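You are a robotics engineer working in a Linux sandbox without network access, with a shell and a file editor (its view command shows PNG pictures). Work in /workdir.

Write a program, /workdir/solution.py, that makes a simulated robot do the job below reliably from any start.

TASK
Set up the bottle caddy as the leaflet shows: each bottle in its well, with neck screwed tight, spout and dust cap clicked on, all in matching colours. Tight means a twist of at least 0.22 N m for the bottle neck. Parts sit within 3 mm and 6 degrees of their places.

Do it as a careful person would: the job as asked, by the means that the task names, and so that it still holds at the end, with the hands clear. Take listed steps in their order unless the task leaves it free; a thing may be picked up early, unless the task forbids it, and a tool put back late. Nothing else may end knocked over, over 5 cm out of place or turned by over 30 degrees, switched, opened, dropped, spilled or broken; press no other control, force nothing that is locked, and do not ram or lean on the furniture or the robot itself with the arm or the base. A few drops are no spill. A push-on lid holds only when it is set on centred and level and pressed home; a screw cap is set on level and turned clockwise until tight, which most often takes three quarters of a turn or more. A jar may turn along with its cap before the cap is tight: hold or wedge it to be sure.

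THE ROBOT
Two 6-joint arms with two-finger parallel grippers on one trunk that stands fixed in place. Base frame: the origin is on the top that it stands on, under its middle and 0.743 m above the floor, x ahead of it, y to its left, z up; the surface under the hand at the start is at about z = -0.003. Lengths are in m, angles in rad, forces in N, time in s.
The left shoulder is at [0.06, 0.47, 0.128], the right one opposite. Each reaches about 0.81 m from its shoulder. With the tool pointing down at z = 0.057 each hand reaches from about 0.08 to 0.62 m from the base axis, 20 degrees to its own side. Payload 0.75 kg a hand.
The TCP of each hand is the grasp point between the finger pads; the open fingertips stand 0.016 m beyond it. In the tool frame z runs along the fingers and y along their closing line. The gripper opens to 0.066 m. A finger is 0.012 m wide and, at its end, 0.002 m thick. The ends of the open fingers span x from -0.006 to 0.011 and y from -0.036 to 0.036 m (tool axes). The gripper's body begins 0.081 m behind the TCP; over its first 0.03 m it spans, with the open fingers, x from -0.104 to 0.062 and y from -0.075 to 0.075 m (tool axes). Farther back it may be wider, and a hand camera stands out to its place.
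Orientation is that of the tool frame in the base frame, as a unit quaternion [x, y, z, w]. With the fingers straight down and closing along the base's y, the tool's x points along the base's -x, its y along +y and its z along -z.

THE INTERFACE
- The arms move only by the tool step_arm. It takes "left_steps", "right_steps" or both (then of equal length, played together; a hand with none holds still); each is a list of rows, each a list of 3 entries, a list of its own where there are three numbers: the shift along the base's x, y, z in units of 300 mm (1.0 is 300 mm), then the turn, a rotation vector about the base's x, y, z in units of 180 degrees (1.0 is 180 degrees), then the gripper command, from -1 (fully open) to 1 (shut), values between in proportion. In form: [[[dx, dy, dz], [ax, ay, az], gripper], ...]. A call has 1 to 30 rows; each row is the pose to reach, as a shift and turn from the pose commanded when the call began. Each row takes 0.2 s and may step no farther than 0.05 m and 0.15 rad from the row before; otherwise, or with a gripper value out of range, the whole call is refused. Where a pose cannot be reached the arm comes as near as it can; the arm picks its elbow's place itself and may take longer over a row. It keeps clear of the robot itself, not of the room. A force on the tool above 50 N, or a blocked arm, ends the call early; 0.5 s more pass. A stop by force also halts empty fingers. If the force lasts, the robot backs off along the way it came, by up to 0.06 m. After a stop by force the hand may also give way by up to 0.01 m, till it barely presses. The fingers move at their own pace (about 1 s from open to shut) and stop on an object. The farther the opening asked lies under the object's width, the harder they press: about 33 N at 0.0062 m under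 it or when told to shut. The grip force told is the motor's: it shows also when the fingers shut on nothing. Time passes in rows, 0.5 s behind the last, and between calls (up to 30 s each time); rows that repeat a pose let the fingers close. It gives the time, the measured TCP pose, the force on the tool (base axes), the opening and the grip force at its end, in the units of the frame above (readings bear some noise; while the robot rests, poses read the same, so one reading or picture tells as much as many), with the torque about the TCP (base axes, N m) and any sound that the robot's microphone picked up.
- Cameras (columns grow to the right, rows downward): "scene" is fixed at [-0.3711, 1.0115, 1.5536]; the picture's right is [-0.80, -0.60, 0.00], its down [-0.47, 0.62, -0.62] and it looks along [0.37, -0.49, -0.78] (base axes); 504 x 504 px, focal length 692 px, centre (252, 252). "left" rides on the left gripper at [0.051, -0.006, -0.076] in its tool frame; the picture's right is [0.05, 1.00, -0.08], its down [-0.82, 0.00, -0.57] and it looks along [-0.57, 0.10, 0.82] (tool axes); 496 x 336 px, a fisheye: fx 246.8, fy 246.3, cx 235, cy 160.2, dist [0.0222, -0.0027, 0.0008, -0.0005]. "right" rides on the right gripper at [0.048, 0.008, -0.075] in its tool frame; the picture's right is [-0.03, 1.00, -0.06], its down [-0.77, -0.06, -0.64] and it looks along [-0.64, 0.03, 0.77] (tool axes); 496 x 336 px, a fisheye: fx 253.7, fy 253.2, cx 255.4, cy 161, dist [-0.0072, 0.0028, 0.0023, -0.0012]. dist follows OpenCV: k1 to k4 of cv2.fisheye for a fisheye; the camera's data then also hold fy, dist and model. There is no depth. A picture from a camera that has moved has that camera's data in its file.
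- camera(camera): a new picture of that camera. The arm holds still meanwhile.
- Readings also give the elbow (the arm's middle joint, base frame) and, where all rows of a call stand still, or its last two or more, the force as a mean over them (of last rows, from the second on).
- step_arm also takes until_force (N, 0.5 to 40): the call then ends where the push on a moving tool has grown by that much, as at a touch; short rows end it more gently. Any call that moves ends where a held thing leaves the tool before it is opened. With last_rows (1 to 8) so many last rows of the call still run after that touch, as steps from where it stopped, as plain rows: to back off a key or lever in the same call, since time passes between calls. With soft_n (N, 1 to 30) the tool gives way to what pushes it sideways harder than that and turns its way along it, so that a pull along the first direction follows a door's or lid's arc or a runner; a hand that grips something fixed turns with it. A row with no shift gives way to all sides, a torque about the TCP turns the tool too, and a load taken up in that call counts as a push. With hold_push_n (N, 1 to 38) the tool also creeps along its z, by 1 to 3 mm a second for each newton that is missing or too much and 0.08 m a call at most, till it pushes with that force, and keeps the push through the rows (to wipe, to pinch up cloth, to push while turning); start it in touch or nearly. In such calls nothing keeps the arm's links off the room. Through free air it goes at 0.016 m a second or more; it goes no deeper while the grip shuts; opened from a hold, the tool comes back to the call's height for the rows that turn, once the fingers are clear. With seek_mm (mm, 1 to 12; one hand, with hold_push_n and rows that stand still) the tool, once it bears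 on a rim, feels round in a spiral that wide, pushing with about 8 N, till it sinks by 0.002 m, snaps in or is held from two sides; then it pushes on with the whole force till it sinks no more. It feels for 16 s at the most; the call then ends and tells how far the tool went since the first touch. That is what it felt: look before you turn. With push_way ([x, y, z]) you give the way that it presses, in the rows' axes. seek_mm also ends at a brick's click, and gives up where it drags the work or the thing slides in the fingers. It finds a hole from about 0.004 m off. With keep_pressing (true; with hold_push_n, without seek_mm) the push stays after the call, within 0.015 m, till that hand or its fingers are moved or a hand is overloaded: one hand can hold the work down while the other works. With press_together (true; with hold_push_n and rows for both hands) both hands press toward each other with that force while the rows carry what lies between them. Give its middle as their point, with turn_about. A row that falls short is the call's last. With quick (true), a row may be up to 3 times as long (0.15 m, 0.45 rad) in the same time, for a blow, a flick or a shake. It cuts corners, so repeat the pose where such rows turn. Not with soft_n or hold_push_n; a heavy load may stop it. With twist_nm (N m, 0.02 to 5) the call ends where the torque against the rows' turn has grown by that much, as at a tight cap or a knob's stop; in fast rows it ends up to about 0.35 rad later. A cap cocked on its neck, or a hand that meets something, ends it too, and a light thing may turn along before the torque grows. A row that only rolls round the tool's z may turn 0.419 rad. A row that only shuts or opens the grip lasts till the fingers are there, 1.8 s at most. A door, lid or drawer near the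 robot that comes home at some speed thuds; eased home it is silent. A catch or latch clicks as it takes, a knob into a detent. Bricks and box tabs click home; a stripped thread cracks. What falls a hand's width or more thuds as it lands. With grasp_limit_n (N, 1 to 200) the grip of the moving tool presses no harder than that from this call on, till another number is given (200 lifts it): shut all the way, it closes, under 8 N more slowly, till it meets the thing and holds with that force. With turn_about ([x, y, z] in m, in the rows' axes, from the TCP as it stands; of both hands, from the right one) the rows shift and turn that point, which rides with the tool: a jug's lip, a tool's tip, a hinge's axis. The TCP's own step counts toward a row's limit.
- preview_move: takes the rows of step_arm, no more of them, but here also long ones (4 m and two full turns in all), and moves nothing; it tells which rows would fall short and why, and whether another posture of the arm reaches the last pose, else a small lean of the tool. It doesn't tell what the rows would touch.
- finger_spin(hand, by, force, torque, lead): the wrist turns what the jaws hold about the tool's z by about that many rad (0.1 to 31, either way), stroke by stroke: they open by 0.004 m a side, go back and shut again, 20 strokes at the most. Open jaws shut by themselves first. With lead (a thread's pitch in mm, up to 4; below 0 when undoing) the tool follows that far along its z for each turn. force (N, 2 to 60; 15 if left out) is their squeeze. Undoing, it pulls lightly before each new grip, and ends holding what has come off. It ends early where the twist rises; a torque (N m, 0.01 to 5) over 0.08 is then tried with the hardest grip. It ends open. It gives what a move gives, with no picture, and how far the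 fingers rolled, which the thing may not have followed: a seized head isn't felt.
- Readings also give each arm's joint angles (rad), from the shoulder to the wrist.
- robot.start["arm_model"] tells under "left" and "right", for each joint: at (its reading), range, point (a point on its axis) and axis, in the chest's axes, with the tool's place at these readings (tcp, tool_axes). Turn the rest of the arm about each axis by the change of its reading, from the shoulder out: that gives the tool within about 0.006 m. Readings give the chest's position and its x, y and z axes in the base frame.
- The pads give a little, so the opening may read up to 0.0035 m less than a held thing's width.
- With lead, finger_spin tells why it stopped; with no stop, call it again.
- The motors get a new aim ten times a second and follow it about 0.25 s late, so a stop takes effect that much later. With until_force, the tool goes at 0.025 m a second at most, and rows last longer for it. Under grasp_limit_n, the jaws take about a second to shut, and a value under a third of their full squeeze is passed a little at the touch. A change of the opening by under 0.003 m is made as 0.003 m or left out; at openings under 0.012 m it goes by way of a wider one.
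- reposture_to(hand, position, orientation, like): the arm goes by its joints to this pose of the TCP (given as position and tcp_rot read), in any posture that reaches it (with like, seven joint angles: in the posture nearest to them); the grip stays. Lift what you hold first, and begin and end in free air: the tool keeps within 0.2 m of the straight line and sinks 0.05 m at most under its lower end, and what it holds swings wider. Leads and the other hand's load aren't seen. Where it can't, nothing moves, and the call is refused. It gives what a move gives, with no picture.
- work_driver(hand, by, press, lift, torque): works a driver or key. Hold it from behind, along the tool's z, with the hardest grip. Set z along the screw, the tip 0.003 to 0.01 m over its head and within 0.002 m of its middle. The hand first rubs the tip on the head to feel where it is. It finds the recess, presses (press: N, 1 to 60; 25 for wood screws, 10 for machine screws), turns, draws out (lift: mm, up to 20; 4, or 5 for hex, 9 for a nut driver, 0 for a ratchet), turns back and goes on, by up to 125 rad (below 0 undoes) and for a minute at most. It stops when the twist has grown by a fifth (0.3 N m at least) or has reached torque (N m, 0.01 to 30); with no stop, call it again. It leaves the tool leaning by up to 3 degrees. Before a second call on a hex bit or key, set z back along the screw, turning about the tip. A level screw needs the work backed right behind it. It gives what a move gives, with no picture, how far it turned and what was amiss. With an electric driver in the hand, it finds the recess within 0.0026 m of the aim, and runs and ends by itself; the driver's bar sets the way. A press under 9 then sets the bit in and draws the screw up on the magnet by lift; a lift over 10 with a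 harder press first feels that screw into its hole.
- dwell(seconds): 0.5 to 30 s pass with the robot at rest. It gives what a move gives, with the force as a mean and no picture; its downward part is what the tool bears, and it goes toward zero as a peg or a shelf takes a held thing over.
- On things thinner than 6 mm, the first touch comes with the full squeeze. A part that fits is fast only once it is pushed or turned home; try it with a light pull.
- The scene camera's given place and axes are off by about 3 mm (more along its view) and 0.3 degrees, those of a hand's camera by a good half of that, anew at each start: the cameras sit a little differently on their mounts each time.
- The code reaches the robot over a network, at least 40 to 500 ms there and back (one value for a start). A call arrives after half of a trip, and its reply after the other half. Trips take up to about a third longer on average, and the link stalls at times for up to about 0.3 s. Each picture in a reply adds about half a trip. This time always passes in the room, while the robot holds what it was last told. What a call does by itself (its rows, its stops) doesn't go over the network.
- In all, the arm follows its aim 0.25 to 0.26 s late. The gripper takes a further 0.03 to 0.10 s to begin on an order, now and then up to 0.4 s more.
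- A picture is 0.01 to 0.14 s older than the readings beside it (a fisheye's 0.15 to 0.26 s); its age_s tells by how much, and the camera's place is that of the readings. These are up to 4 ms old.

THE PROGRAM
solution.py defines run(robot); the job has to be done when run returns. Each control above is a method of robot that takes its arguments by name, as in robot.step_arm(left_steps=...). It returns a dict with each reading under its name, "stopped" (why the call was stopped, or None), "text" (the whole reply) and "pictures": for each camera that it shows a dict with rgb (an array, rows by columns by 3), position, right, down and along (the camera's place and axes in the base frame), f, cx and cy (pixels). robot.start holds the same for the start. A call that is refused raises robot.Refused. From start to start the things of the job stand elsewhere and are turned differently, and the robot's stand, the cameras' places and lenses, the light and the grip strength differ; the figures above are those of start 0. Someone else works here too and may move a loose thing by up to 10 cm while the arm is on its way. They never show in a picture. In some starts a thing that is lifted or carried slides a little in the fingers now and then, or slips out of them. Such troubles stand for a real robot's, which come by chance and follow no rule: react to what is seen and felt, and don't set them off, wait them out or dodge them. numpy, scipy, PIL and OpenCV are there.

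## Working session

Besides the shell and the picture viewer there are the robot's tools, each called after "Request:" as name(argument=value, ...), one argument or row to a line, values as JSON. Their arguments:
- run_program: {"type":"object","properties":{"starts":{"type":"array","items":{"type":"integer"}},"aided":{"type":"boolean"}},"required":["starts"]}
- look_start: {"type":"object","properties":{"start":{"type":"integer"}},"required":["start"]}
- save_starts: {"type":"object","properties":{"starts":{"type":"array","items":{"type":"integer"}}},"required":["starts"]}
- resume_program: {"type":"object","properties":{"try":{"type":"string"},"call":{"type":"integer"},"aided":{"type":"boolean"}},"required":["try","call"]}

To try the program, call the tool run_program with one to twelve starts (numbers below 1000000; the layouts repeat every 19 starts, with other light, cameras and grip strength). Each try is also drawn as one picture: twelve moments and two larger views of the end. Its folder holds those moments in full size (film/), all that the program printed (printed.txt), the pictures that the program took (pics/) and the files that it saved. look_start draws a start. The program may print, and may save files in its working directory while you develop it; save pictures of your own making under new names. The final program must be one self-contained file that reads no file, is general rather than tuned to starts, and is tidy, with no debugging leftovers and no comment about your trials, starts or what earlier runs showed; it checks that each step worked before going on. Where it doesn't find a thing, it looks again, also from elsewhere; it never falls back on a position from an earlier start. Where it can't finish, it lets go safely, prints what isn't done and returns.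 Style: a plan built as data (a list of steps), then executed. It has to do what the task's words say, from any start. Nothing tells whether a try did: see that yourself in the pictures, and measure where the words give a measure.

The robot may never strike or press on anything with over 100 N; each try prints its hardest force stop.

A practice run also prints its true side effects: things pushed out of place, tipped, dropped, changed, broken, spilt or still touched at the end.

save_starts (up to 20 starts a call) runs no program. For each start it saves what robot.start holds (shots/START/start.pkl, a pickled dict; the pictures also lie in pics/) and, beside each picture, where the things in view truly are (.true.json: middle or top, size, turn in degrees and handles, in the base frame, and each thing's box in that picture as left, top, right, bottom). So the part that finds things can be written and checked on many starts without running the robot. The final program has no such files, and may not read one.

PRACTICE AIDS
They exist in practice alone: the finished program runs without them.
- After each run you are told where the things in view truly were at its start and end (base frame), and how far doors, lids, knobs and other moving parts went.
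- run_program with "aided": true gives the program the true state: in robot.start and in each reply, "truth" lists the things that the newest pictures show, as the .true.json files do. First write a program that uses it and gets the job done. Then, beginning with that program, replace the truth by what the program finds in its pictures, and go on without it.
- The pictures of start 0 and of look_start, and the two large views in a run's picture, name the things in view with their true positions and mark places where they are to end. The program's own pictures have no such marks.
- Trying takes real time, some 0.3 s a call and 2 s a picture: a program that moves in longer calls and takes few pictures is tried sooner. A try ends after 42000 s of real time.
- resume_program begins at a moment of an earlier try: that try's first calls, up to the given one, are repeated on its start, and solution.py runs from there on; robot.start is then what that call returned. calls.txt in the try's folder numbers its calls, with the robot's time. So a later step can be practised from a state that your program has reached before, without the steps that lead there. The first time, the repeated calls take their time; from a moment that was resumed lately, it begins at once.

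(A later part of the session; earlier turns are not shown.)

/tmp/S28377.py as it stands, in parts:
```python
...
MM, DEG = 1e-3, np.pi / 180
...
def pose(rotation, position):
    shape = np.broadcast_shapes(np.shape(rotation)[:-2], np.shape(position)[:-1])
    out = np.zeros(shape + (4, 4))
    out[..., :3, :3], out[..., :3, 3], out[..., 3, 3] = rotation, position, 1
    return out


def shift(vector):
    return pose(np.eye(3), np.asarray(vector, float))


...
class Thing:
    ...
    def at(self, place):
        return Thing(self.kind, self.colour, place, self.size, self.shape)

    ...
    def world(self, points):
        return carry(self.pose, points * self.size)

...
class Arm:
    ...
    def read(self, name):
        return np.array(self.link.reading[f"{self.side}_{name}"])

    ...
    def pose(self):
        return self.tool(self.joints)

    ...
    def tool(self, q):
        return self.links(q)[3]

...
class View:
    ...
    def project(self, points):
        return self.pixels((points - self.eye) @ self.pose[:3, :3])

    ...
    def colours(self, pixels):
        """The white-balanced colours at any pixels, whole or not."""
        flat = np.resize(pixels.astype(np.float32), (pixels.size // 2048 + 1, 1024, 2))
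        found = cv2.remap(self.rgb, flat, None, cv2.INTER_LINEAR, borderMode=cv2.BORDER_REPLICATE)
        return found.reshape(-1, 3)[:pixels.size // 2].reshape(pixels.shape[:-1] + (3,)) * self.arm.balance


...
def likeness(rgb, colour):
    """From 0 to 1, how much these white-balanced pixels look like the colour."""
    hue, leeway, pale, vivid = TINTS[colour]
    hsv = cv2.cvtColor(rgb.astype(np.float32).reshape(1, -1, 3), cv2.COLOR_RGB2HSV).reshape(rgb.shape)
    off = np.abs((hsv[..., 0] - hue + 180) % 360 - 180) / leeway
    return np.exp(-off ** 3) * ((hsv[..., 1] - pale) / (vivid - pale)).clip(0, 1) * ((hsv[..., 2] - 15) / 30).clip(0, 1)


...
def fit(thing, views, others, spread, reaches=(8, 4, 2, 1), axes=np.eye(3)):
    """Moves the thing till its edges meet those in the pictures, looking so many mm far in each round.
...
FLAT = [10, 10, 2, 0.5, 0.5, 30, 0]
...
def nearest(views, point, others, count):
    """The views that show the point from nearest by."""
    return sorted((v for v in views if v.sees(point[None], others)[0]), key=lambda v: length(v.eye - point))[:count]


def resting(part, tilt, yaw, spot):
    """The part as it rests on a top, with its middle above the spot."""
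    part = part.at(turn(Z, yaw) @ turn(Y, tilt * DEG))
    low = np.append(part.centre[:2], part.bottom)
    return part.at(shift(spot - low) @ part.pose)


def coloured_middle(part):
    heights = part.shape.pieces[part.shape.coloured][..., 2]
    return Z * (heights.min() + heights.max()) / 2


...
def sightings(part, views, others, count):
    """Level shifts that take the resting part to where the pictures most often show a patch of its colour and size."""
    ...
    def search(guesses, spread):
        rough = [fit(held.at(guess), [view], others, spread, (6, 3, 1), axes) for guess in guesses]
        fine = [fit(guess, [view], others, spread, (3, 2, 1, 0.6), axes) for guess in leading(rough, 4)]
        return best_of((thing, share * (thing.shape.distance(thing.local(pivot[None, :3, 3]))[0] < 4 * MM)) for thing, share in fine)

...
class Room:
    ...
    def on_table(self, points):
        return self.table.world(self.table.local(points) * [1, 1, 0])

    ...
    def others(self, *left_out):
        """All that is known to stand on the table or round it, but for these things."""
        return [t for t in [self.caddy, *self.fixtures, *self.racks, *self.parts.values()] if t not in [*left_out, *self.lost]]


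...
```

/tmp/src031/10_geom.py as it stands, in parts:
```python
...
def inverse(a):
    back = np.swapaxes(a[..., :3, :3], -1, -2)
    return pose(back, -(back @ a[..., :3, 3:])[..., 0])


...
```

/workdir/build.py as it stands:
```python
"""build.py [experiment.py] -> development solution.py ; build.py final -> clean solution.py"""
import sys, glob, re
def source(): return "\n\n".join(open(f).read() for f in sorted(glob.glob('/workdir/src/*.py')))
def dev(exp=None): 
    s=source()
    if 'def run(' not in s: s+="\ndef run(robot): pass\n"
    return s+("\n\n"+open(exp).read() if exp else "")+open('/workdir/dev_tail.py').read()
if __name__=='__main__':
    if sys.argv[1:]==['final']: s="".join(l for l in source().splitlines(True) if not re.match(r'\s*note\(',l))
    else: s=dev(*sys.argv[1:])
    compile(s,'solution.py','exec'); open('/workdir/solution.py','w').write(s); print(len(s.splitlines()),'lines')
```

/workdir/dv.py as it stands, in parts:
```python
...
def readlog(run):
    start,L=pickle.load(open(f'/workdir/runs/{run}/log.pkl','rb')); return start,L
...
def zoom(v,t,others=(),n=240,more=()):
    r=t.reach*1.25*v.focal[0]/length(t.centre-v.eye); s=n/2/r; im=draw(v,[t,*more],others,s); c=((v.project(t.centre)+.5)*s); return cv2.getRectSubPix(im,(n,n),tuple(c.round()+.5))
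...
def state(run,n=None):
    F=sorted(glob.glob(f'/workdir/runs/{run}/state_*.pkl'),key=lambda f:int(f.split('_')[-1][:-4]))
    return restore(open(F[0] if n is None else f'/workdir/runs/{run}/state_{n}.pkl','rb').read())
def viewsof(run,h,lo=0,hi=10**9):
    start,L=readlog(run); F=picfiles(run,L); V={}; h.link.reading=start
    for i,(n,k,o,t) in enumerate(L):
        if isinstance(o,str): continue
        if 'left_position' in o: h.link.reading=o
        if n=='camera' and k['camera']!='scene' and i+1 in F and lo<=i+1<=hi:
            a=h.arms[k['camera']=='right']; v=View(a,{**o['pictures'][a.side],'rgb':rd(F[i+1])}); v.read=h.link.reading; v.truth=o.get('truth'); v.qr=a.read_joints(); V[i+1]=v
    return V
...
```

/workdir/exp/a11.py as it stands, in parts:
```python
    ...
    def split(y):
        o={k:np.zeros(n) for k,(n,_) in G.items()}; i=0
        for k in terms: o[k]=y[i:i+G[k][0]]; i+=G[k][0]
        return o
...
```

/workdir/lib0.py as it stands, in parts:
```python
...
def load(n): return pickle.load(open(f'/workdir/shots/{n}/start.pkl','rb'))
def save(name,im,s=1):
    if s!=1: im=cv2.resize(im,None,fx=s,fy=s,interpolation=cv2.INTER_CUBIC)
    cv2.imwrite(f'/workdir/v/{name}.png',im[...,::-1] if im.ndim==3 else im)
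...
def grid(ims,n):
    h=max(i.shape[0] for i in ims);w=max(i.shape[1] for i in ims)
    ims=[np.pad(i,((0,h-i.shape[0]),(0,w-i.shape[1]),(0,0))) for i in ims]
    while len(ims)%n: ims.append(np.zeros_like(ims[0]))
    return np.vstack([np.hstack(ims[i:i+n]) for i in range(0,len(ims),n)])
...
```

```bash
cd /workdir && cat > /tmp/a.py <<'E'
from dv import *
S.ECHO=False
E=pickle.load(open('/tmp/ep1.pkl','rb'))+pickle.load(open('/tmp/ep2.pkl','rb'))
for run,c,ep in E:
    if len(ep)<3: continue
    h0=inverse(ep[0][1].tool)@ep[0][5][0].pose; s=''
    for i,v,p,o,m,(f,sc) in ep:
        s0=fit(p.at(v.tool@h0),[v],o,np.zeros(7),(0.6,))[1]
        d=((inverse(v.tool)@f.pose)[:3,3]-h0[:3,3])/MM
        s+=f' | {sc:.2f}/{s0:.2f} {d[0]:4.1f} {d[2]:4.1f}'
    print(run[-3:],c[:3],round(np.arctan2(h0[0,2],-h0[2,2])/DEG),s[:150])
E
./py /tmp/a.py
```

```text
117 gre -112  | 0.87/0.87  0.0  0.0 | 0.82/0.80 -0.1  0.9 | 0.54/0.42 -31.3 18.8 | 0.57/0.36 -31.3 18.2 | 0.55/0.30 -31.4 18.5 | 0.54/0.29 -31.5 18.4 | 0.54/0.23 -
117 ora 53  | 0.73/0.72  0.0  0.0 | 0.54/0.49 -0.0 -0.0 | 0.52/0.51 -0.0  0.1 | 0.47/0.44 -0.1  0.1 | 0.50/0.51 -0.1  0.4
117 red 102  | 0.68/0.68  0.0  0.0 | 0.71/0.71 -0.1  0.1 | 0.55/0.07 -17.1 12.3 | 0.58/0.06 -17.4 11.8 | 0.56/0.06 -17.5 11.7 | 0.59/0.06 -17.7 11.8 | 0.62/0.06 -
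117 yel 54  | 0.64/0.63  0.0  0.0 | 0.39/0.36 -0.7  0.4 | 0.36/0.32 -1.6  1.2 | 0.34/0.30 -2.0  1.6 | 0.39/0.33 -2.4  0.4
117 yel 12  | 0.25/0.27  0.0  0.0 | 0.37/0.31 -1.4 -2.3 | 0.41/0.39 -0.9 -3.0 | 0.44/0.41 -1.5 -3.1 | 0.37/0.20 -2.1 -3.8
118 gre -28  | 0.60/0.59  0.0  0.0 | 0.65/0.66  0.2 -0.1 | 0.67/0.09 -12.2 11.1 | 0.59/0.19 -12.1 11.0 | 0.55/0.15 -12.3 11.0 | 0.58/0.15 -12.2 11.1 | 0.58/0.12 -
118 ora 91  | 0.63/0.63  0.0  0.0 | 0.79/0.76  0.0 -0.3 | 0.66/0.14  9.0 13.5 | 0.56/0.10  9.1 12.2 | 0.61/0.10  9.1 12.3 | 0.67/0.15  9.2 12.1 | 0.60/0.17  9.1 
118 red 52  | 0.67/0.67  0.0  0.0 | 0.62/0.60 -0.2 -0.2 | 0.60/0.57 -0.0 -0.4 | 0.60/0.55 -0.0 -0.3 | 0.68/0.67 -0.3  0.2
118 yel 45  | 0.74/0.72  0.0  0.0 | 0.56/0.47  0.5 -1.4 | 0.54/0.46  0.6 -1.5 | 0.56/0.46  0.5 -1.4 | 0.49/0.43  0.5 -1.3
120 gre 52  | 0.68/0.67  0.0  0.0 | 0.54/0.59 -0.5 -0.0 | 0.56/0.60 -0.7  0.1 | 0.58/0.64 -0.7  0.0 | 0.61/0.63 -0.8  0.5
120 ora 53  | 0.78/0.78  0.0  0.0 | 0.51/0.49 -0.2 -0.3 | 0.51/0.50 -0.0 -0.3 | 0.55/0.51 -0.1 -0.3 | 0.57/0.58 -0.2  0.2
120 red 53  | 0.66/0.67  0.0  0.0 | 0.56/0.66 -0.8  0.6 | 0.59/0.67 -1.0  0.8 | 0.58/0.65 -1.1  0.9 | 0.62/0.66 -1.1  0.9
120 yel 97  | 0.72/0.72  0.0  0.0 | 0.69/0.70  0.0 -0.2 | 0.75/0.07  6.9 15.3 | 0.55/0.12  7.2 14.8 | 0.53/0.09  7.2 15.1 | 0.58/0.11  7.1 14.9 | 0.52/0.13  7.3 
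121 gre 59  | 0.71/0.70  0.0  0.0 | 0.57/0.55 -0.3  0.2 | 0.58/0.56 -0.2  0.2 | 0.57/0.53 -0.2  0.2 | 0.70/0.68 -0.2  0.6
121 ora 68  | 0.64/0.63  0.0  0.0 | 0.54/0.52  0.1 -0.2 | 0.49/0.47 -0.3 -0.2 | 0.47/0.45 -0.3 -0.2 | 0.55/0.50 -0.0  0.4
121 red -82  | 0.78/0.79  0.0  0.0 | 0.83/0.83 -0.0 -0.2 | 0.71/0.08 -31.4 16.0 | 0.61/0.21 -31.5 15.4 | 0.59/0.18 -31.4 15.5 | 0.63/0.14 -31.4 15.7 | 0.65/0.10 -
121 yel -90  | 0.84/0.83  0.0  0.0 | 0.81/0.82  0.0  0.0 | 0.74/0.24 -33.0 12.7 | 0.43/0.11 -33.6 11.6 | 0.48/0.11 -33.5 11.5 | 0.45/0.12 -33.6 11.7 | 0.49/0.12 -
122 gre 68  | 0.68/0.67  0.0  0.0 | 0.48/0.47  0.4 -0.3 | 0.50/0.43  0.3 -0.4 | 0.52/0.50  0.3 -0.4 | 0.63/0.62  0.3 -0.0
122 ora 52  | 0.57/0.57  0.0  0.0 | 0.41/0.39 -0.4 -0.5 | 0.41/0.37 -0.5 -0.6 | 0.42/0.36 -0.5 -0.6 | 0.56/0.53 -0.5 -0.2
122 red 124  | 0.52/0.54  0.0  0.0 | 0.67/0.59 -0.5  0.5 | 0.69/0.10  1.6 22.1 | 0.58/0.18  1.4 21.9 | 0.58/0.17  1.5 21.8 | 0.62/0.18  1.6 21.6 | 0.59/0.15  1.5 
122 yel -62  | 0.71/0.71  0.0  0.0 | 0.61/0.58 -0.4  0.5 | 0.58/0.09 -5.7 13.9 | 0.41/0.14 -5.8 13.4 | 0.42/0.12 -5.8 13.3 | 0.47/0.10 -5.6 13.2 | 0.40/0.08 -5.6 
123 gre 67  | 0.59/0.58  0.0  0.0 | 0.39/0.36 -0.5  1.6 | 0.40/0.38 -0.7  1.7 | 0.41/0.41 -1.0  1.7 | 0.55/0.49 -0.5  1.8
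123 ora 98  | 0.66/0.66  0.0  0.0 | 0.63/0.64  0.1 -0.2 | 0.63/0.20  3.9 15.6 | 0.45/0.18  4.1 14.9 | 0.48/0.17  4.4 15.1 | 0.47/0.18  4.2 15.2 | 0.54/0.21  4.1 
123 red -54  | 0.64/0.65  0.0  0.0 | 0.51/0.47 -0.1  0.0 | 0.47/0.51  0.4 -1.4 | 0.45/0.49  0.5 -1.6 | 0.31/0.26  0.1 -1.2
123 yel 68  | 0.62/0.60  0.0  0.0 | 0.43/0.41 -0.1 -0.1 | 0.36/0.37 -0.3 -0.1 | 0.40/0.38 -0.4 -0.1 | 0.32/0.32 -0.1 -0.0
124 gre 45  | 0.69/0.70  0.0  0.0 | 0.61/0.65  0.2 -0.0 | 0.69/0.69  0.1  0.0 | 0.65/0.65  0.1  0.0 | 0.56/0.58  0.2  0.1
124 ora 54  | 0.57/0.60  0.0  0.0 | 0.42/0.41 -0.2 -0.2 | 0.44/0.46 -0.2 -0.2 | 0.41/0.48 -0.2 -0.8 | 0.55/0.54 -0.2 -0.1
124 red 88  | 0.73/0.73  0.0  0.0 | 0.66/0.67 -0.2  0.7 | 0.79/0.22  2.8 13.5 | 0.64/0.30  2.6 13.7 | 0.69/0.27  2.4 13.7 | 0.73/0.28  2.3 13.8 | 0.69/0.31  2.2 
124 yel 52  | 0.71/0.71  0.0  0.0 | 0.49/0.46  0.2 -0.2 | 0.39/0.41  0.3 -0.5 | 0.46/0.46  0.3 -0.2 | 0.51/0.51  0.1  0.1
125 gre -88  | 0.82/0.81  0.0  0.0 | 0.77/0.77  0.0 -0.3 | 0.65/0.08 -28.2 11.9 | 0.68/0.16 -28.1 11.7 | 0.66/0.17 -28.1 11.6 | 0.67/0.19 -28.1 11.6 | 0.69/0.11 -
125 ora -33  | 0.52/0.52  0.0  0.0 | 0.73/0.48  0.4 -0.5 | 0.73/0.29 -10.7  7.2 | 0.47/0.21 -10.6  6.2 | 0.47/0.16 -10.4  6.4 | 0.48/0.18 -10.8  6.8 | 0.52/0.13 -
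125 red 45  | 0.65/0.65  0.0  0.0 | 0.69/0.59  0.6 -0.4 | 0.67/0.62  1.1  0.1 | 0.67/0.60  0.9  0.3 | 0.71/0.64  0.9  0.2
125 yel 53  | 0.79/0.78  0.0  0.0 | 0.53/0.51  0.4 -0.2 | 0.48/0.49  0.5 -0.4 | 0.51/0.47  0.4 -0.6 | 0.51/0.47  0.5 -0.4
126 gre 61  | 0.61/0.61  0.0  0.0 | 0.40/0.36 -0.9  0.6 | 0.39/0.41 -1.3  0.6 | 0.43/0.44 -1.3  0.7 | 0.55/0.52 -0.7  0.3
126 ora 44  | 0.65/0.64  0.0  0.0 | 0.51/0.50  0.2 -1.5 | 0.52/0.51  0.3 -1.5 | 0.52/0.51  0.4 -1.5 | 0.54/0.53  0.3 -1.4
126 red 53  | 0.69/0.70  0.0  0.0 | 0.63/0.67  0.3 -0.6 | 0.71/0.69  0.2 -0.6 | 0.73/0.70  0.3 -0.7 | 0.67/0.64 -0.0  0.0
126 yel 45  | 0.77/0.79  0.0  0.0 | 0.42/0.36  0.8 -1.1 | 0.40/0.37  0.9 -1.4 | 0.46/0.42  1.0 -1.3 | 0.58/0.45  0.9 -1.4
102 ora 68  | 0.60/0.61  0.0  0.0 | 0.47/0.46  0.1 -0.4 | 0.45/0.41  0.0 -0.4 | 0.51/0.43  0.1 -0.6 | 0.42/0.40  0.1 -0.0
102 gre -90  | 0.86/0.86  0.0  0.0 | 0.83/0.81  0.0 -0.1 | 0.56/0.24 -33.4 11.9 | 0.60/0.25 -33.2 11.7 | 0.56/0.20 -33.0 12.0 | 0.59/0.17 -33.0 12.0
105 gre 45  | 0.70/0.71  0.0  0.0 | 0.63/0.64 -0.0  0.0 | 0.64/0.67 -0.1  0.2 | 0.67/0.67 -0.0  0.2 | 0.67/0.66 -0.3 -0.1
105 ora 52  | 0.66/0.63  0.0  0.0 | 0.57/0.53 -0.4 -0.7 | 0.55/0.53 -0.4 -0.9 | 0.57/0.53 -0.4 -0.8
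105 yel 54  | 0.67/0.66  0.0  0.0 | 0.42/0.45  0.4  0.2 | 0.44/0.46  0.1 -0.2 | 0.47/0.51 -0.2 -0.0 | 0.46/0.45 -0.4  0.4
```

```bash
cd /workdir && cat > exp/stat2.py <<'E'
import re,glob,sys,numpy as np,collections
runs=sorted(sum((glob.glob(f'runs/{p}_start*/notes.txt') for p in sys.argv[1:]),[]))
D=collections.defaultdict(list)
vec=lambda s:np.array([float(x) for x in s.split()])
for f in runs:
    if '119' in f: continue
    r=f.split('/')[1]; kind=None; L=open(f).read().split('\n'); tot=np.zeros(3); n=0; first=None
    for i,l in enumerate(L):
        m=re.search(r'STEP (\w+) (\w+) (\w+)',l)
        if m: act,col,kind=m.groups(); tot=np.zeros(3); n=0; low=None; continue
        if kind is None or act!='insert': continue
        m=re.search(r'refit \w+ (bottle|caddy) 1 (\S+) \[(.*?)\]',l)
        if m and 'hold' in L[i-1]:
            if n%3==0: tot=np.zeros(3); low=None
            tot+=vec(m[3]); n+=1
        m=re.search(r'lower (\S+) \[(.*?)\]',l)
        if m and n and n%3==0 and low is None: low=np.append(vec(m[2]),float(m[1])); D[kind+' lower'].append(low)
        m=re.search(r'below (\S+) \[(.*?)\]',l)
        if m and n and float(m[1])>.5: D[kind].append(np.append(tot,vec(m[2]))); D[kind+' '+col].append(np.append(tot,vec(m[2]))); n=0
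np.set_printoptions(precision=2,suppress=True)
for k in sorted(D):
    a=np.array(D[k]); print(k,len(a),a.mean(0),a.std(0), np.corrcoef(a[:,2],a[:,-1])[0,1].round(2))
    if 'lower' in k: print('    lateral pct',np.percentile(np.hypot(a[:,0],a[:,1]),[50,75,90,97]),'z-asked',np.percentile(a[:,2]-a[:,3],[3,10,50,90]))
E
python3 exp/stat2.py 035 036 038
```

```text
bottle 77 [-0.27  0.1  -0.15 -0.02  0.13  0.29] [0.56 0.5  1.42 0.21 0.53 1.21] 0.84
bottle green 28 [ 0.07  0.12  0.6  -0.09  0.25  0.66] [0.54 0.46 1.25 0.26 0.58 1.07] 0.94
bottle lower 144 [ 0.23 -0.11 14.44 13.63] [0.67 0.91 2.47 0.6 ] 0.17
    lateral pct [0.85 1.2  1.79 2.65] z-asked [-3.55 -1.25  0.69  2.96]
bottle orange 24 [-0.46 -0.03 -0.36  0.05  0.11  0.49] [0.32 0.4  1.15 0.17 0.59 1.12] 0.85
bottle red 21 [-0.51  0.21 -1.01 -0.   -0.05 -0.3 ] [0.36 0.65 1.36 0.09 0.21 1.07] 0.8
bottle yellow 4 [-0.3   0.12  0.35 -0.17  0.3  -0.4 ] [1.2  0.13 1.47 0.3  0.58 1.83] 0.91
cap 114 [ 0.21  0.14  0.34  0.23 -0.04  0.  ] [0.94 0.82 1.36 1.55 0.72 0.91] 0.55
cap green 29 [ 0.33 -0.1   0.22  0.5   0.06 -0.27] [1.04 0.64 1.18 1.51 0.52 0.83] 0.55
cap lower 118 [ 0.02 -0.16 11.8  11.35] [0.74 0.84 2.43 1.6 ] 0.63
    lateral pct [0.9  1.3  1.68 2.2 ] z-asked [-3.42 -1.7   0.47  2.77]
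cap orange 29 [ 0.45 -0.11  0.26  0.62 -0.27 -0.01] [0.85 0.59 1.26 1.51 0.55 0.84] 0.6
cap red 29 [-0.1   0.42  0.49 -0.1   0.07 -0.08] [0.91 0.74 1.8  1.6  0.62 0.9 ] 0.73
cap yellow 27 [ 0.17  0.34  0.39 -0.13 -0.03  0.4 ] [0.85 1.08 1.01 1.4  1.04 0.95] 0.27
jigger 16 [ 0.34  0.77 -0.22 -0.01 -0.13  0.11] [0.64 1.05 0.73 0.13 0.43 0.56] 0.76
jigger copper 16 [ 0.34  0.77 -0.22 -0.01 -0.13  0.11] [0.64 1.05 0.73 0.13 0.43 0.56] 0.76
jigger lower 59 [ 0.38  0.35 14.5  13.88] [0.97 0.72 1.04 0.54] 0.35
    lateral pct [0.91 1.49 2.08 2.63] z-asked [-0.78 -0.6   0.47  2.1 ]
neck 114 [-0.32  0.27  0.77 -0.36  0.61  0.8 ] [1.14 1.66 1.17 1.02 1.7  0.8 ] 0.74
neck green 29 [-0.95  0.93  0.28 -0.66  0.94  0.6 ] [1.63 1.74 1.58 1.28 1.61 1.1 ] 0.67
neck lower 117 [ 0.09  0.19 10.41  9.42] [0.87 0.83 1.93 0.56] 0.24
    lateral pct [0.89 1.34 1.7  2.6 ] z-asked [-2.38 -1.2   0.82  3.41]
neck orange 29 [-0.23 -0.34  1.07 -0.6   0.07  0.94] [0.93 1.9  1.07 0.84 1.79 0.72] 0.78
neck red 27 [-0.27 -0.41  0.78 -0.34 -0.11  0.63] [0.68 0.99 0.99 0.68 1.5  0.65] 0.85
neck yellow 29 [0.18 0.86 0.97 0.16 1.47 1.01] [0.69 1.29 0.69 0.96 1.35 0.55] 0.73
spout 110 [-0.52 -0.48  0.34 -0.26 -0.22  0.38] [1.01 0.9  1.09 1.88 0.92 0.91] 0.58
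spout green 27 [-0.66 -0.12 -0.05 -0.44  0.11 -0.01] [0.86 0.61 1.25 3.32 0.51 1.09] 0.74
spout lower 123 [-0.07  0.13 14.4  13.63] [0.72 0.86 2.   0.59] 0.33
    lateral pct [0.85 1.24 1.77 2.43] z-asked [-2.99 -0.98  0.5   2.86]
spout orange 29 [-0.41 -0.72  0.46 -0.2  -0.49  0.56] [0.9  0.62 0.95 0.98 0.86 0.79] 0.38
spout red 25 [-0.91 -0.17  0.37 -0.56  0.15  0.41] [1.1  0.64 1.32 1.11 0.61 1.04] 0.61
spout yellow 29 [-0.16 -0.83  0.57  0.11 -0.57  0.54] [1.01 1.25 0.68 0.92 1.23 0.54] 0.07
```

```bash
cd /workdir && cat > /tmp/a.py <<'E'
from dv import *
import glob
for d in sorted(glob.glob('runs/03[3-8]_*')):
    r=d.split('/')[1]
    try: st,L=readlog(r)
    except Exception: continue
    for i,(n,k,o,t) in enumerate(L):
        if not isinstance(o,str) and o.get('stopped') and 'left the tool' in o['stopped']:
            s='left' if 'left_steps' in k else 'right'
            print(r,i+1,np.round(o[s+'_position'],2),[(L[j][0][:4],round(L[j][2][s+'_gripper_width']*1e3,1),L[j][2][s+'_grasp_force']) for j in range(i-1,min(len(L),i+4)) if not isinstance(L[j][2],str) and s+'_gripper_width' in L[j][2]])
E
./py /tmp/a.py; grep "red bottle" runs/038_start123/notes.txt | sed 's/  */ /g' | cut -c1-170 | head -60
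```

```text
033_start58 3614 [0.4  0.27 0.07] [('step', 11.8, 2.5), ('step', 0.0, 15.8), ('repo', 0.0, 15.5), ('step', 14.1, 0.1), ('step', 14.1, 0.0)]
035_start100 84 [0.39 0.12 0.17] [('step', 0.0, 4.3), ('repo', 0.0, 4.4), ('step', 13.9, 0.0), ('step', 13.9, 0.1)]
035_start103 588 [ 0.2  -0.04  0.18] [('step', 9.1, 0.0), ('repo', 0.0, 25.7), ('step', 14.1, 0.0), ('step', 14.1, 0.1)]
035_start103 1256 [0.21 0.2  0.07] [('step', 12.5, 4.1), ('step', 0.2, 0.0), ('repo', 0.2, 0.0), ('step', 14.1, 0.0), ('step', 14.1, 0.0)]
035_start104 1452 [ 0.28 -0.2   0.13] [('step', 5.7, 0.1), ('repo', 0.0, 25.6), ('step', 14.0, 0.0), ('step', 14.0, 0.0)]
035_start106 607 [ 0.28 -0.33  0.07] [('step', 44.8, 12.4), ('step', 19.2, 0.0), ('repo', 0.0, 0.1), ('step', 14.1, 0.1), ('step', 14.1, 0.1)]
038_start118 1429 [ 0.29 -0.2   0.14] [('step', 22.2, 0.1), ('repo', 4.5, 0.0), ('step', 0.0, 15.6), ('step', 0.0, 15.1)]
038_start119 353 [ 0.42 -0.17  0.07] [('step', 43.9, 11.7), ('step', 24.3, 0.0), ('repo', 1.5, 0.0), ('step', 16.0, 0.1), ('step', 16.0, 0.1)]
038_start120 82 [0.3  0.22 0.08] [('step', 12.2, 3.0), ('step', 0.0, 0.0), ('repo', 0.0, 0.1), ('step', 14.1, 0.0), ('step', 14.1, 0.0)]
038_start121 1128 [0.21 0.23 0.06] [('step', 14.5, 1.0), ('step', 0.0, 25.9), ('repo', 0.0, 25.8), ('step', 14.1, 0.0), ('step', 14.1, 0.1)]
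038_start124 1083 [0.17 0.11 0.06] [('step', 14.5, 1.4), ('step', 0.5, 0.0), ('repo', 0.5, 0.2), ('step', 14.5, 0.0), ('step', 14.5, 0.0)]
038_start124 1110 [0.5  0.35 0.06] [('step', 15.0, 1.3), ('step', 0.0, 25.6), ('repo', 0.0, 25.7), ('step', 14.0, 0.0), ('step', 14.0, 0.1)]
[70] red bottle 0 [ 0.1686 -0.2648 0.0405] 7 0.1102
[70] red bottle 0 [0.3315 0.4773 0.0469] 7 0.09607
[70] red bottle 0 [0.477 0.0132 0.0436] 7 0.02487
[70] lettered end red bottle 0.86
[70] found red bottle 0.1102 [ 0.1686 -0.2648 0.0405] [-0.007 0.0001 1. ]
[70] red bottle 0 [ 0.1685 -0.2647 0.0405] 7 0.1103
[70] red bottle 0 [0.3317 0.4777 0.0468] 7 0.08951
[70] lettered end red bottle 0.9
[70] found red bottle 0.1103 [ 0.1685 -0.2647 0.0405] [-0.0068 0.0023 1. ]
[70] red bottle 0 [ 0.1685 -0.2647 0.0405] 7 0.1103
[70] red bottle 0 [0.3317 0.4777 0.0468] 7 0.08951
[70] lettered end red bottle 0.9
[70] found red bottle 0.1103 [ 0.1685 -0.2647 0.0405] [-0.0068 0.0023 1. ]
[70] red bottle 0 [ 0.1686 -0.2602 0.0422] 0 0
[70] red bottle 0 [0.3317 0.4777 0.0468] 7 0.08951
[70] red bottle 0 [0.3363 0.5016 0.0145] 7 0.03722
[70] red bottle 0 [ 0.4461 -0.4727 0.0205] 7 0.0004576
[70] red bottle 0 [ 0.1704 -0.2598 0.0409] 7 0.001665
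[70] red bottle 0 [0.3224 0.4772 0.0405] 7 0.04084
[70] red bottle 0 [ 0.1988 -0.211 0.0425] 7 0
[70] lettered end red bottle 0.44
[70] found red bottle 0.08951 [0.3317 0.4777 0.0468] [-0.0058 0.0017 1. ]
[196] STEP insert red bottle checkpoint 196
[264] red bottle 0 [ 0.1683 -0.26 0.0422] 0 0
[264] red bottle 0 [0.3337 0.4784 0.0473] 7 0.07455
[264] lettered end red bottle 1.06
[264] found red bottle 0.07455 [0.3337 0.4784 0.0473] [-0.0047 0.0062 1. ]
[264] red bottle 0 [ 0.1683 -0.26 0.0422] 0 0
[264] red bottle 0 [0.3337 0.4784 0.0473] 7 0.07455
[264] lettered end red bottle 1.06
[264] found red bottle 0.07455 [0.3337 0.4784 0.0473] [-0.0047 0.0062 1. ]
[264] red bottle 0 [ 0.1683 -0.26 0.0422] 0 0
[264] red bottle 0 [0.3337 0.4784 0.0473] 7 0.07455
[264] red bottle 0 [0.3358 0.5028 0.0122] 7 0.03023
[264] red bottle 0 [ 0.1679 -0.2506 0.0121] 0 0
[264] red bottle 0 [ 0.1687 -0.259 0.0424] 7 0.003989
[264] red bottle 0 [0.3233 0.478 0.0425] 7 0.04134
[264] lettered end red bottle 1.06
[264] found red bottle 0.07455 [0.3337 0.4784 0.0473] [-0.0047 0.0062 1. ]
[264] SETBACK insert red bottle the red bottle is nowhere to be seen 
[272] red bottle 0 [ 0.1748 -0.2557 0.0422] 1 0.02416
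[272] red bottle 0 [ 0.188 -0.2436 0.0428] 1 0.00296
[272] lettered end red bottle 0.53
[272] relocate red bottle [0.0, 0.0, 0.02] [0.3 0. 0.0548] [ 0.1748 -0.2557 0.0422] [-0.0002 0.0008 1. ] ['#37', '#38', '#39']
[316] STEP insert red bottle checkpoint 316
[384] red bottle 0 [ 0.1674 -0.2601 0.0422] 0 0
[384] red bottle 0 [0.3382 0.4801 0.0443] 7 0.08582
[384] lettered end red bottle 1.56
[384] found red bottle 0.08582 [0.3382 0.4801 0.0443] [-0.0176 0.0069 0.9998]
[384] red bottle 0 [ 0.1674 -0.2601 0.0422] 0 0
[384] red bottle 0 [0.3382 0.4801 0.0443] 7 0.08582
[384] lettered end red bottle 1.56
[384] found red bottle 0.08582 [0.3382 0.4801 0.0443] [-0.0176 0.0069 0.9998]
[384] red bottle 0 [ 0.1674 -0.2601 0.0422] 0 0
[384] red bottle 0 [0.3382 0.4801 0.0443] 7 0.08582
[384] red bottle 0 [0.3373 0.501 0.0161] 7 0.03727
[384] red bottle 0 [ 0.169 -0.2618 0.0394] 7 0.00228
[384] red bottle 0 [0.3228 0.4784 0.0424] 7 0.04218
[384] lettered end red bottle 1.56
[384] found red bottle 0.08582 [0.3382 0.4801 0.0443] [-0.0176 0.0069 0.9998]
```

```bash
cd /workdir && grep "^\[70\] found.*bottle\|relocate.*bottle\|SETBACK\|STEP.*bottle\|found orange bottle" runs/038_start123/notes.txt | sed 's/  */ /g' | cut -c1-170 | head -40; cat exp/det.py; cat > /tmp/a.py <<'E'
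from dv import *
S.ECHO=False
r='038_start123'
h=state(r); V=list(viewsof(r,h,0,70).values())
ims=[]
for p in ([0.168,-0.26,0.045],[0.333,0.478,0.045]):
    t=h.room.parts['bottle','red'].at(shift([p[0],p[1],-0.005]))
    for v in nearest(V,np.array(p),[],5):
        ims.append(zoom(v,t,[],240)); c=v.colours(v.project(np.array([p])))
        print(v.arm.side,c.round(),cv2.cvtColor(c[None].astype('f4'),cv2.COLOR_RGB2HSV).round(2),likeness(c,'red'),likeness(c,'orange'))
save('a',grid(ims,5)); print([a.balance for a in h.arms])
E
./py /tmp/a.py
```

```text
[70] found green bottle 0.5751 [ 0.1161 -0.0116 0.0485] [0.0096 0.0027 0.9999]
[70] found orange bottle 0.7586 [0.3706 0.2646 0.0439] [0.006 0.0037 1. ]
[70] found red bottle 0.1102 [ 0.1686 -0.2648 0.0405] [-0.007 0.0001 1. ]
[70] found yellow bottle 0.7426 [0.4606 0.4353 0.0432] [ 0.0083 -0.0076 0.9999]
[70] found green bottle 0.56 [ 0.116 -0.0115 0.0483] [ 0.0096 -0.0002 1. ]
[70] found red bottle 0.1103 [ 0.1685 -0.2647 0.0405] [-0.0068 0.0023 1. ]
[70] found green bottle 0.56 [ 0.116 -0.0115 0.0483] [ 0.0096 -0.0002 1. ]
[70] found red bottle 0.1103 [ 0.1685 -0.2647 0.0405] [-0.0068 0.0023 1. ]
[70] found red bottle 0.08951 [0.3317 0.4777 0.0468] [-0.0058 0.0017 1. ]
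[107] STEP insert green bottle checkpoint 107
[151] STEP insert orange bottle checkpoint 151
[196] STEP insert red bottle checkpoint 196
[264] SETBACK insert red bottle the red bottle is nowhere to be seen 
[272] relocate red bottle [0.0, 0.0, 0.02] [0.3 0. 0.0548] [ 0.1748 -0.2557 0.0422] [-0.0002 0.0008 1. ] ['#37', '#38', '#39']
[272] STEP insert yellow bottle checkpoint 272
[316] STEP insert red bottle checkpoint 316
[384] SETBACK insert red bottle the red bottle is nowhere to be seen 
[459] relocate red bottle [0.73, 0.0] [0.3435 0.4686 0.0442] [0.3436 0.4683 0.0441] [-0.0003 -0.0082 1. ] ['#54', '#55', '#56']
[459] STEP insert red bottle checkpoint 459
from dv import *
S.ECHO=False
for run in sys.argv[1:]:
    n=int(run.split('start')[-1])
    arms,V,P=surveyed(run); S.calibrate=lambda *a:P; t=time.time(); S.NOTES.clear(); R=Room(arms,V); pickle.dump((arms,V,R),open(f'/tmp/r{n}.pkl','wb')); T=truths(V)
    open(f'/tmp/det{n}.txt','w').write('\n'.join(S.NOTES))
    sc={' '.join(x.split()[2:4]):x.split()[4][1:4] for x in S.NOTES if 'found' in x}; bad=[]
    if T:
        E={p:min((p.centre-t['centre'] for t in T if t['name'].endswith(p.kind)),key=length) for p in R.loose()}; m=np.median(list(E.values()),0)
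        bad=[f"{p} {sc[str(p)]} {((e-m)/MM).round()}" for p,e in E.items() if length(e-m)>11*MM and not(p.kind=='cap' and len(T)==16 and length(e)>.03)]
    print(n,round(time.time()-t),'s',round(R.caddy.size,3),'leaf',[x.split()[2:] for x in S.NOTES if 'leaflet' in x][0],' '.join(sc.values()),[x.split()[3][1:4] for x in S.NOTES if 'rack' in x][3::4],[str(p) for p in R.lost],bad,flush=True)
right [[76. 23. 20.]] [[[ 2.7   0.74 76.37]]] [0.8465] [0.]
right [[6. 3. 2.]] [[[13.75  0.67  6.11]]] [0.] [0.]
right [[133.  87.  70.]] [[[ 16.34   0.47 133.39]]] [0.0162] [0.1001]
right [[45. 19. 13.]] [[[10.62  0.71 44.8 ]]] [0.2476] [0.0263]
left [[42.  7.  2.]] [[[ 6.91  0.95 41.84]]] [0.4836] [0.002]
left [[89. 87. 82.]] [[[38.99  0.08 89.39]]] [0.] [0.]
left [[141. 140. 135.]] [[[ 52.23   0.04 140.75]]] [0.] [0.]
left [[191. 185. 177.]] [[[ 36.23   0.08 191.15]]] [0.] [0.]
left [[144. 139. 127.]] [[[ 43.25   0.11 143.6 ]]] [0.] [0.]
left [[176. 170. 161.]] [[[ 35.51   0.08 175.93]]] [0.] [0.]
[array([0.951 , 0.9654, 1.0965], dtype=float32), array([1.0182, 0.9816, 1.0018], dtype=float32)]
```

View /workdir/v/a.png

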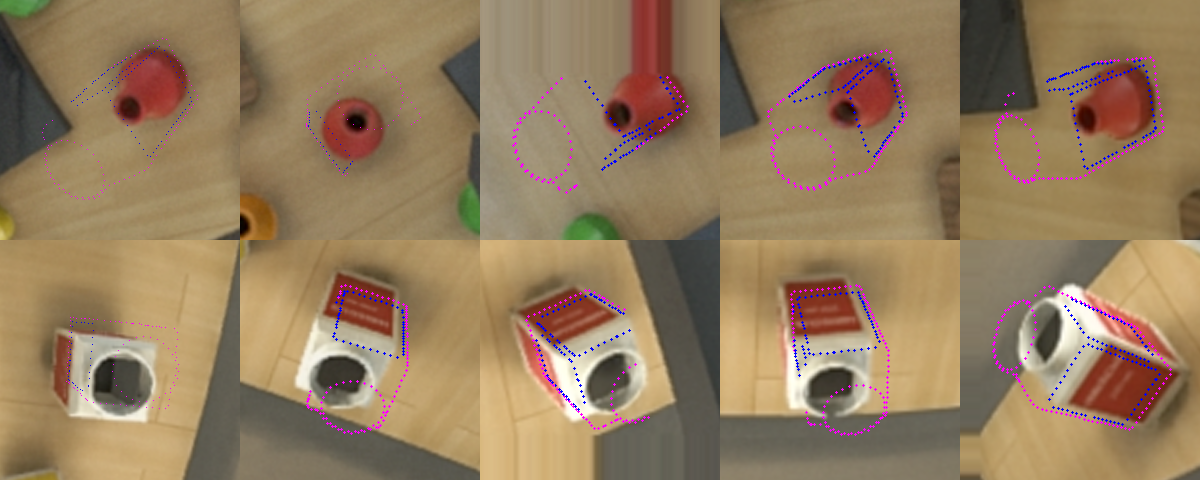

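```bash
cd /workdir && cat > /tmp/a.py <<'E'
from dv import *
S.ECHO=False
r='038_start123'
h=state(r); R=h.room; V=list(viewsof(r,h,0,70).values())
p=R.parts['bottle','red']; o=R.others(p)
base=resting(p,0,0,R.on_table(.3*X))
for move in sightings(base,V,o,3):
    mid=move+base.world(coloured_middle(p)); print(mid)
    if mid[1]>.4:
        close=nearest(V,mid,o,7)
        for yaw in (0,30,60):
            g=resting(p,0,yaw*DEG,R.on_table(mid))
            for k in range(4):
                t=time.time(); g,s=fit(g,close[:4],o,FLAT,(3+p.reach/MM/6,5,3)); print(yaw,g.centre,round(np.arctan2(g.pose[1,0],g.pose[0,0])/DEG),round(s,2),round(time.time()-t,2))
E
./py /tmp/a.py; grep "^\[45[0-9]\]" runs/038_start123/notes.txt | grep bottle | sed 's/  */ /g' | cut -c1-150
```

```text
[ 0.1685 -0.2603  0.0337]
[0.3301 0.4859 0.0337]
0 [0.333  0.4811 0.0434] 17 0.2 0.07
0 [0.3356 0.4757 0.0419] 18 0.28 0.07
0 [0.3413 0.4711 0.0404] 4 0.62 0.07
0 [0.3427 0.469  0.0434] 0 0.76 0.07
30 [0.3325 0.4807 0.0446] 19 0.19 0.07
30 [0.3349 0.4752 0.0428] 19 0.29 0.07
30 [0.3412 0.4713 0.0405] 5 0.57 0.07
30 [0.3429 0.4689 0.0436] 0 0.78 0.07
60 [0.3336 0.48   0.0442] 54 0.12 0.07
60 [0.3346 0.4762 0.0432] 54 0.17 0.07
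60 [0.3359 0.4738 0.0424] 54 0.19 0.07
60 [0.3381 0.4726 0.0388] 55 0.21 0.07
[452] red bottle 0 [ 0.1676 -0.2596 0.0422] 0 0
[452] red bottle 0 [0.3435 0.4686 0.0442] 7 0.6716
[452] lettered end red bottle 9.65
[452] found red bottle 0.6716 [0.3435 0.4686 0.0442] [ 0.0071 -0.0114 0.9999]
[459] relocate red bottle [0.73, 0.0] [0.3435 0.4686 0.0442] [0.3436 0.4683 0.0441] [-0.0003 -0.0082 1. ] ['#54', '#55', '#56']
[459] STEP insert red bottle checkpoint 459
[459] choice red bottle [1.0, inf] left -7
```

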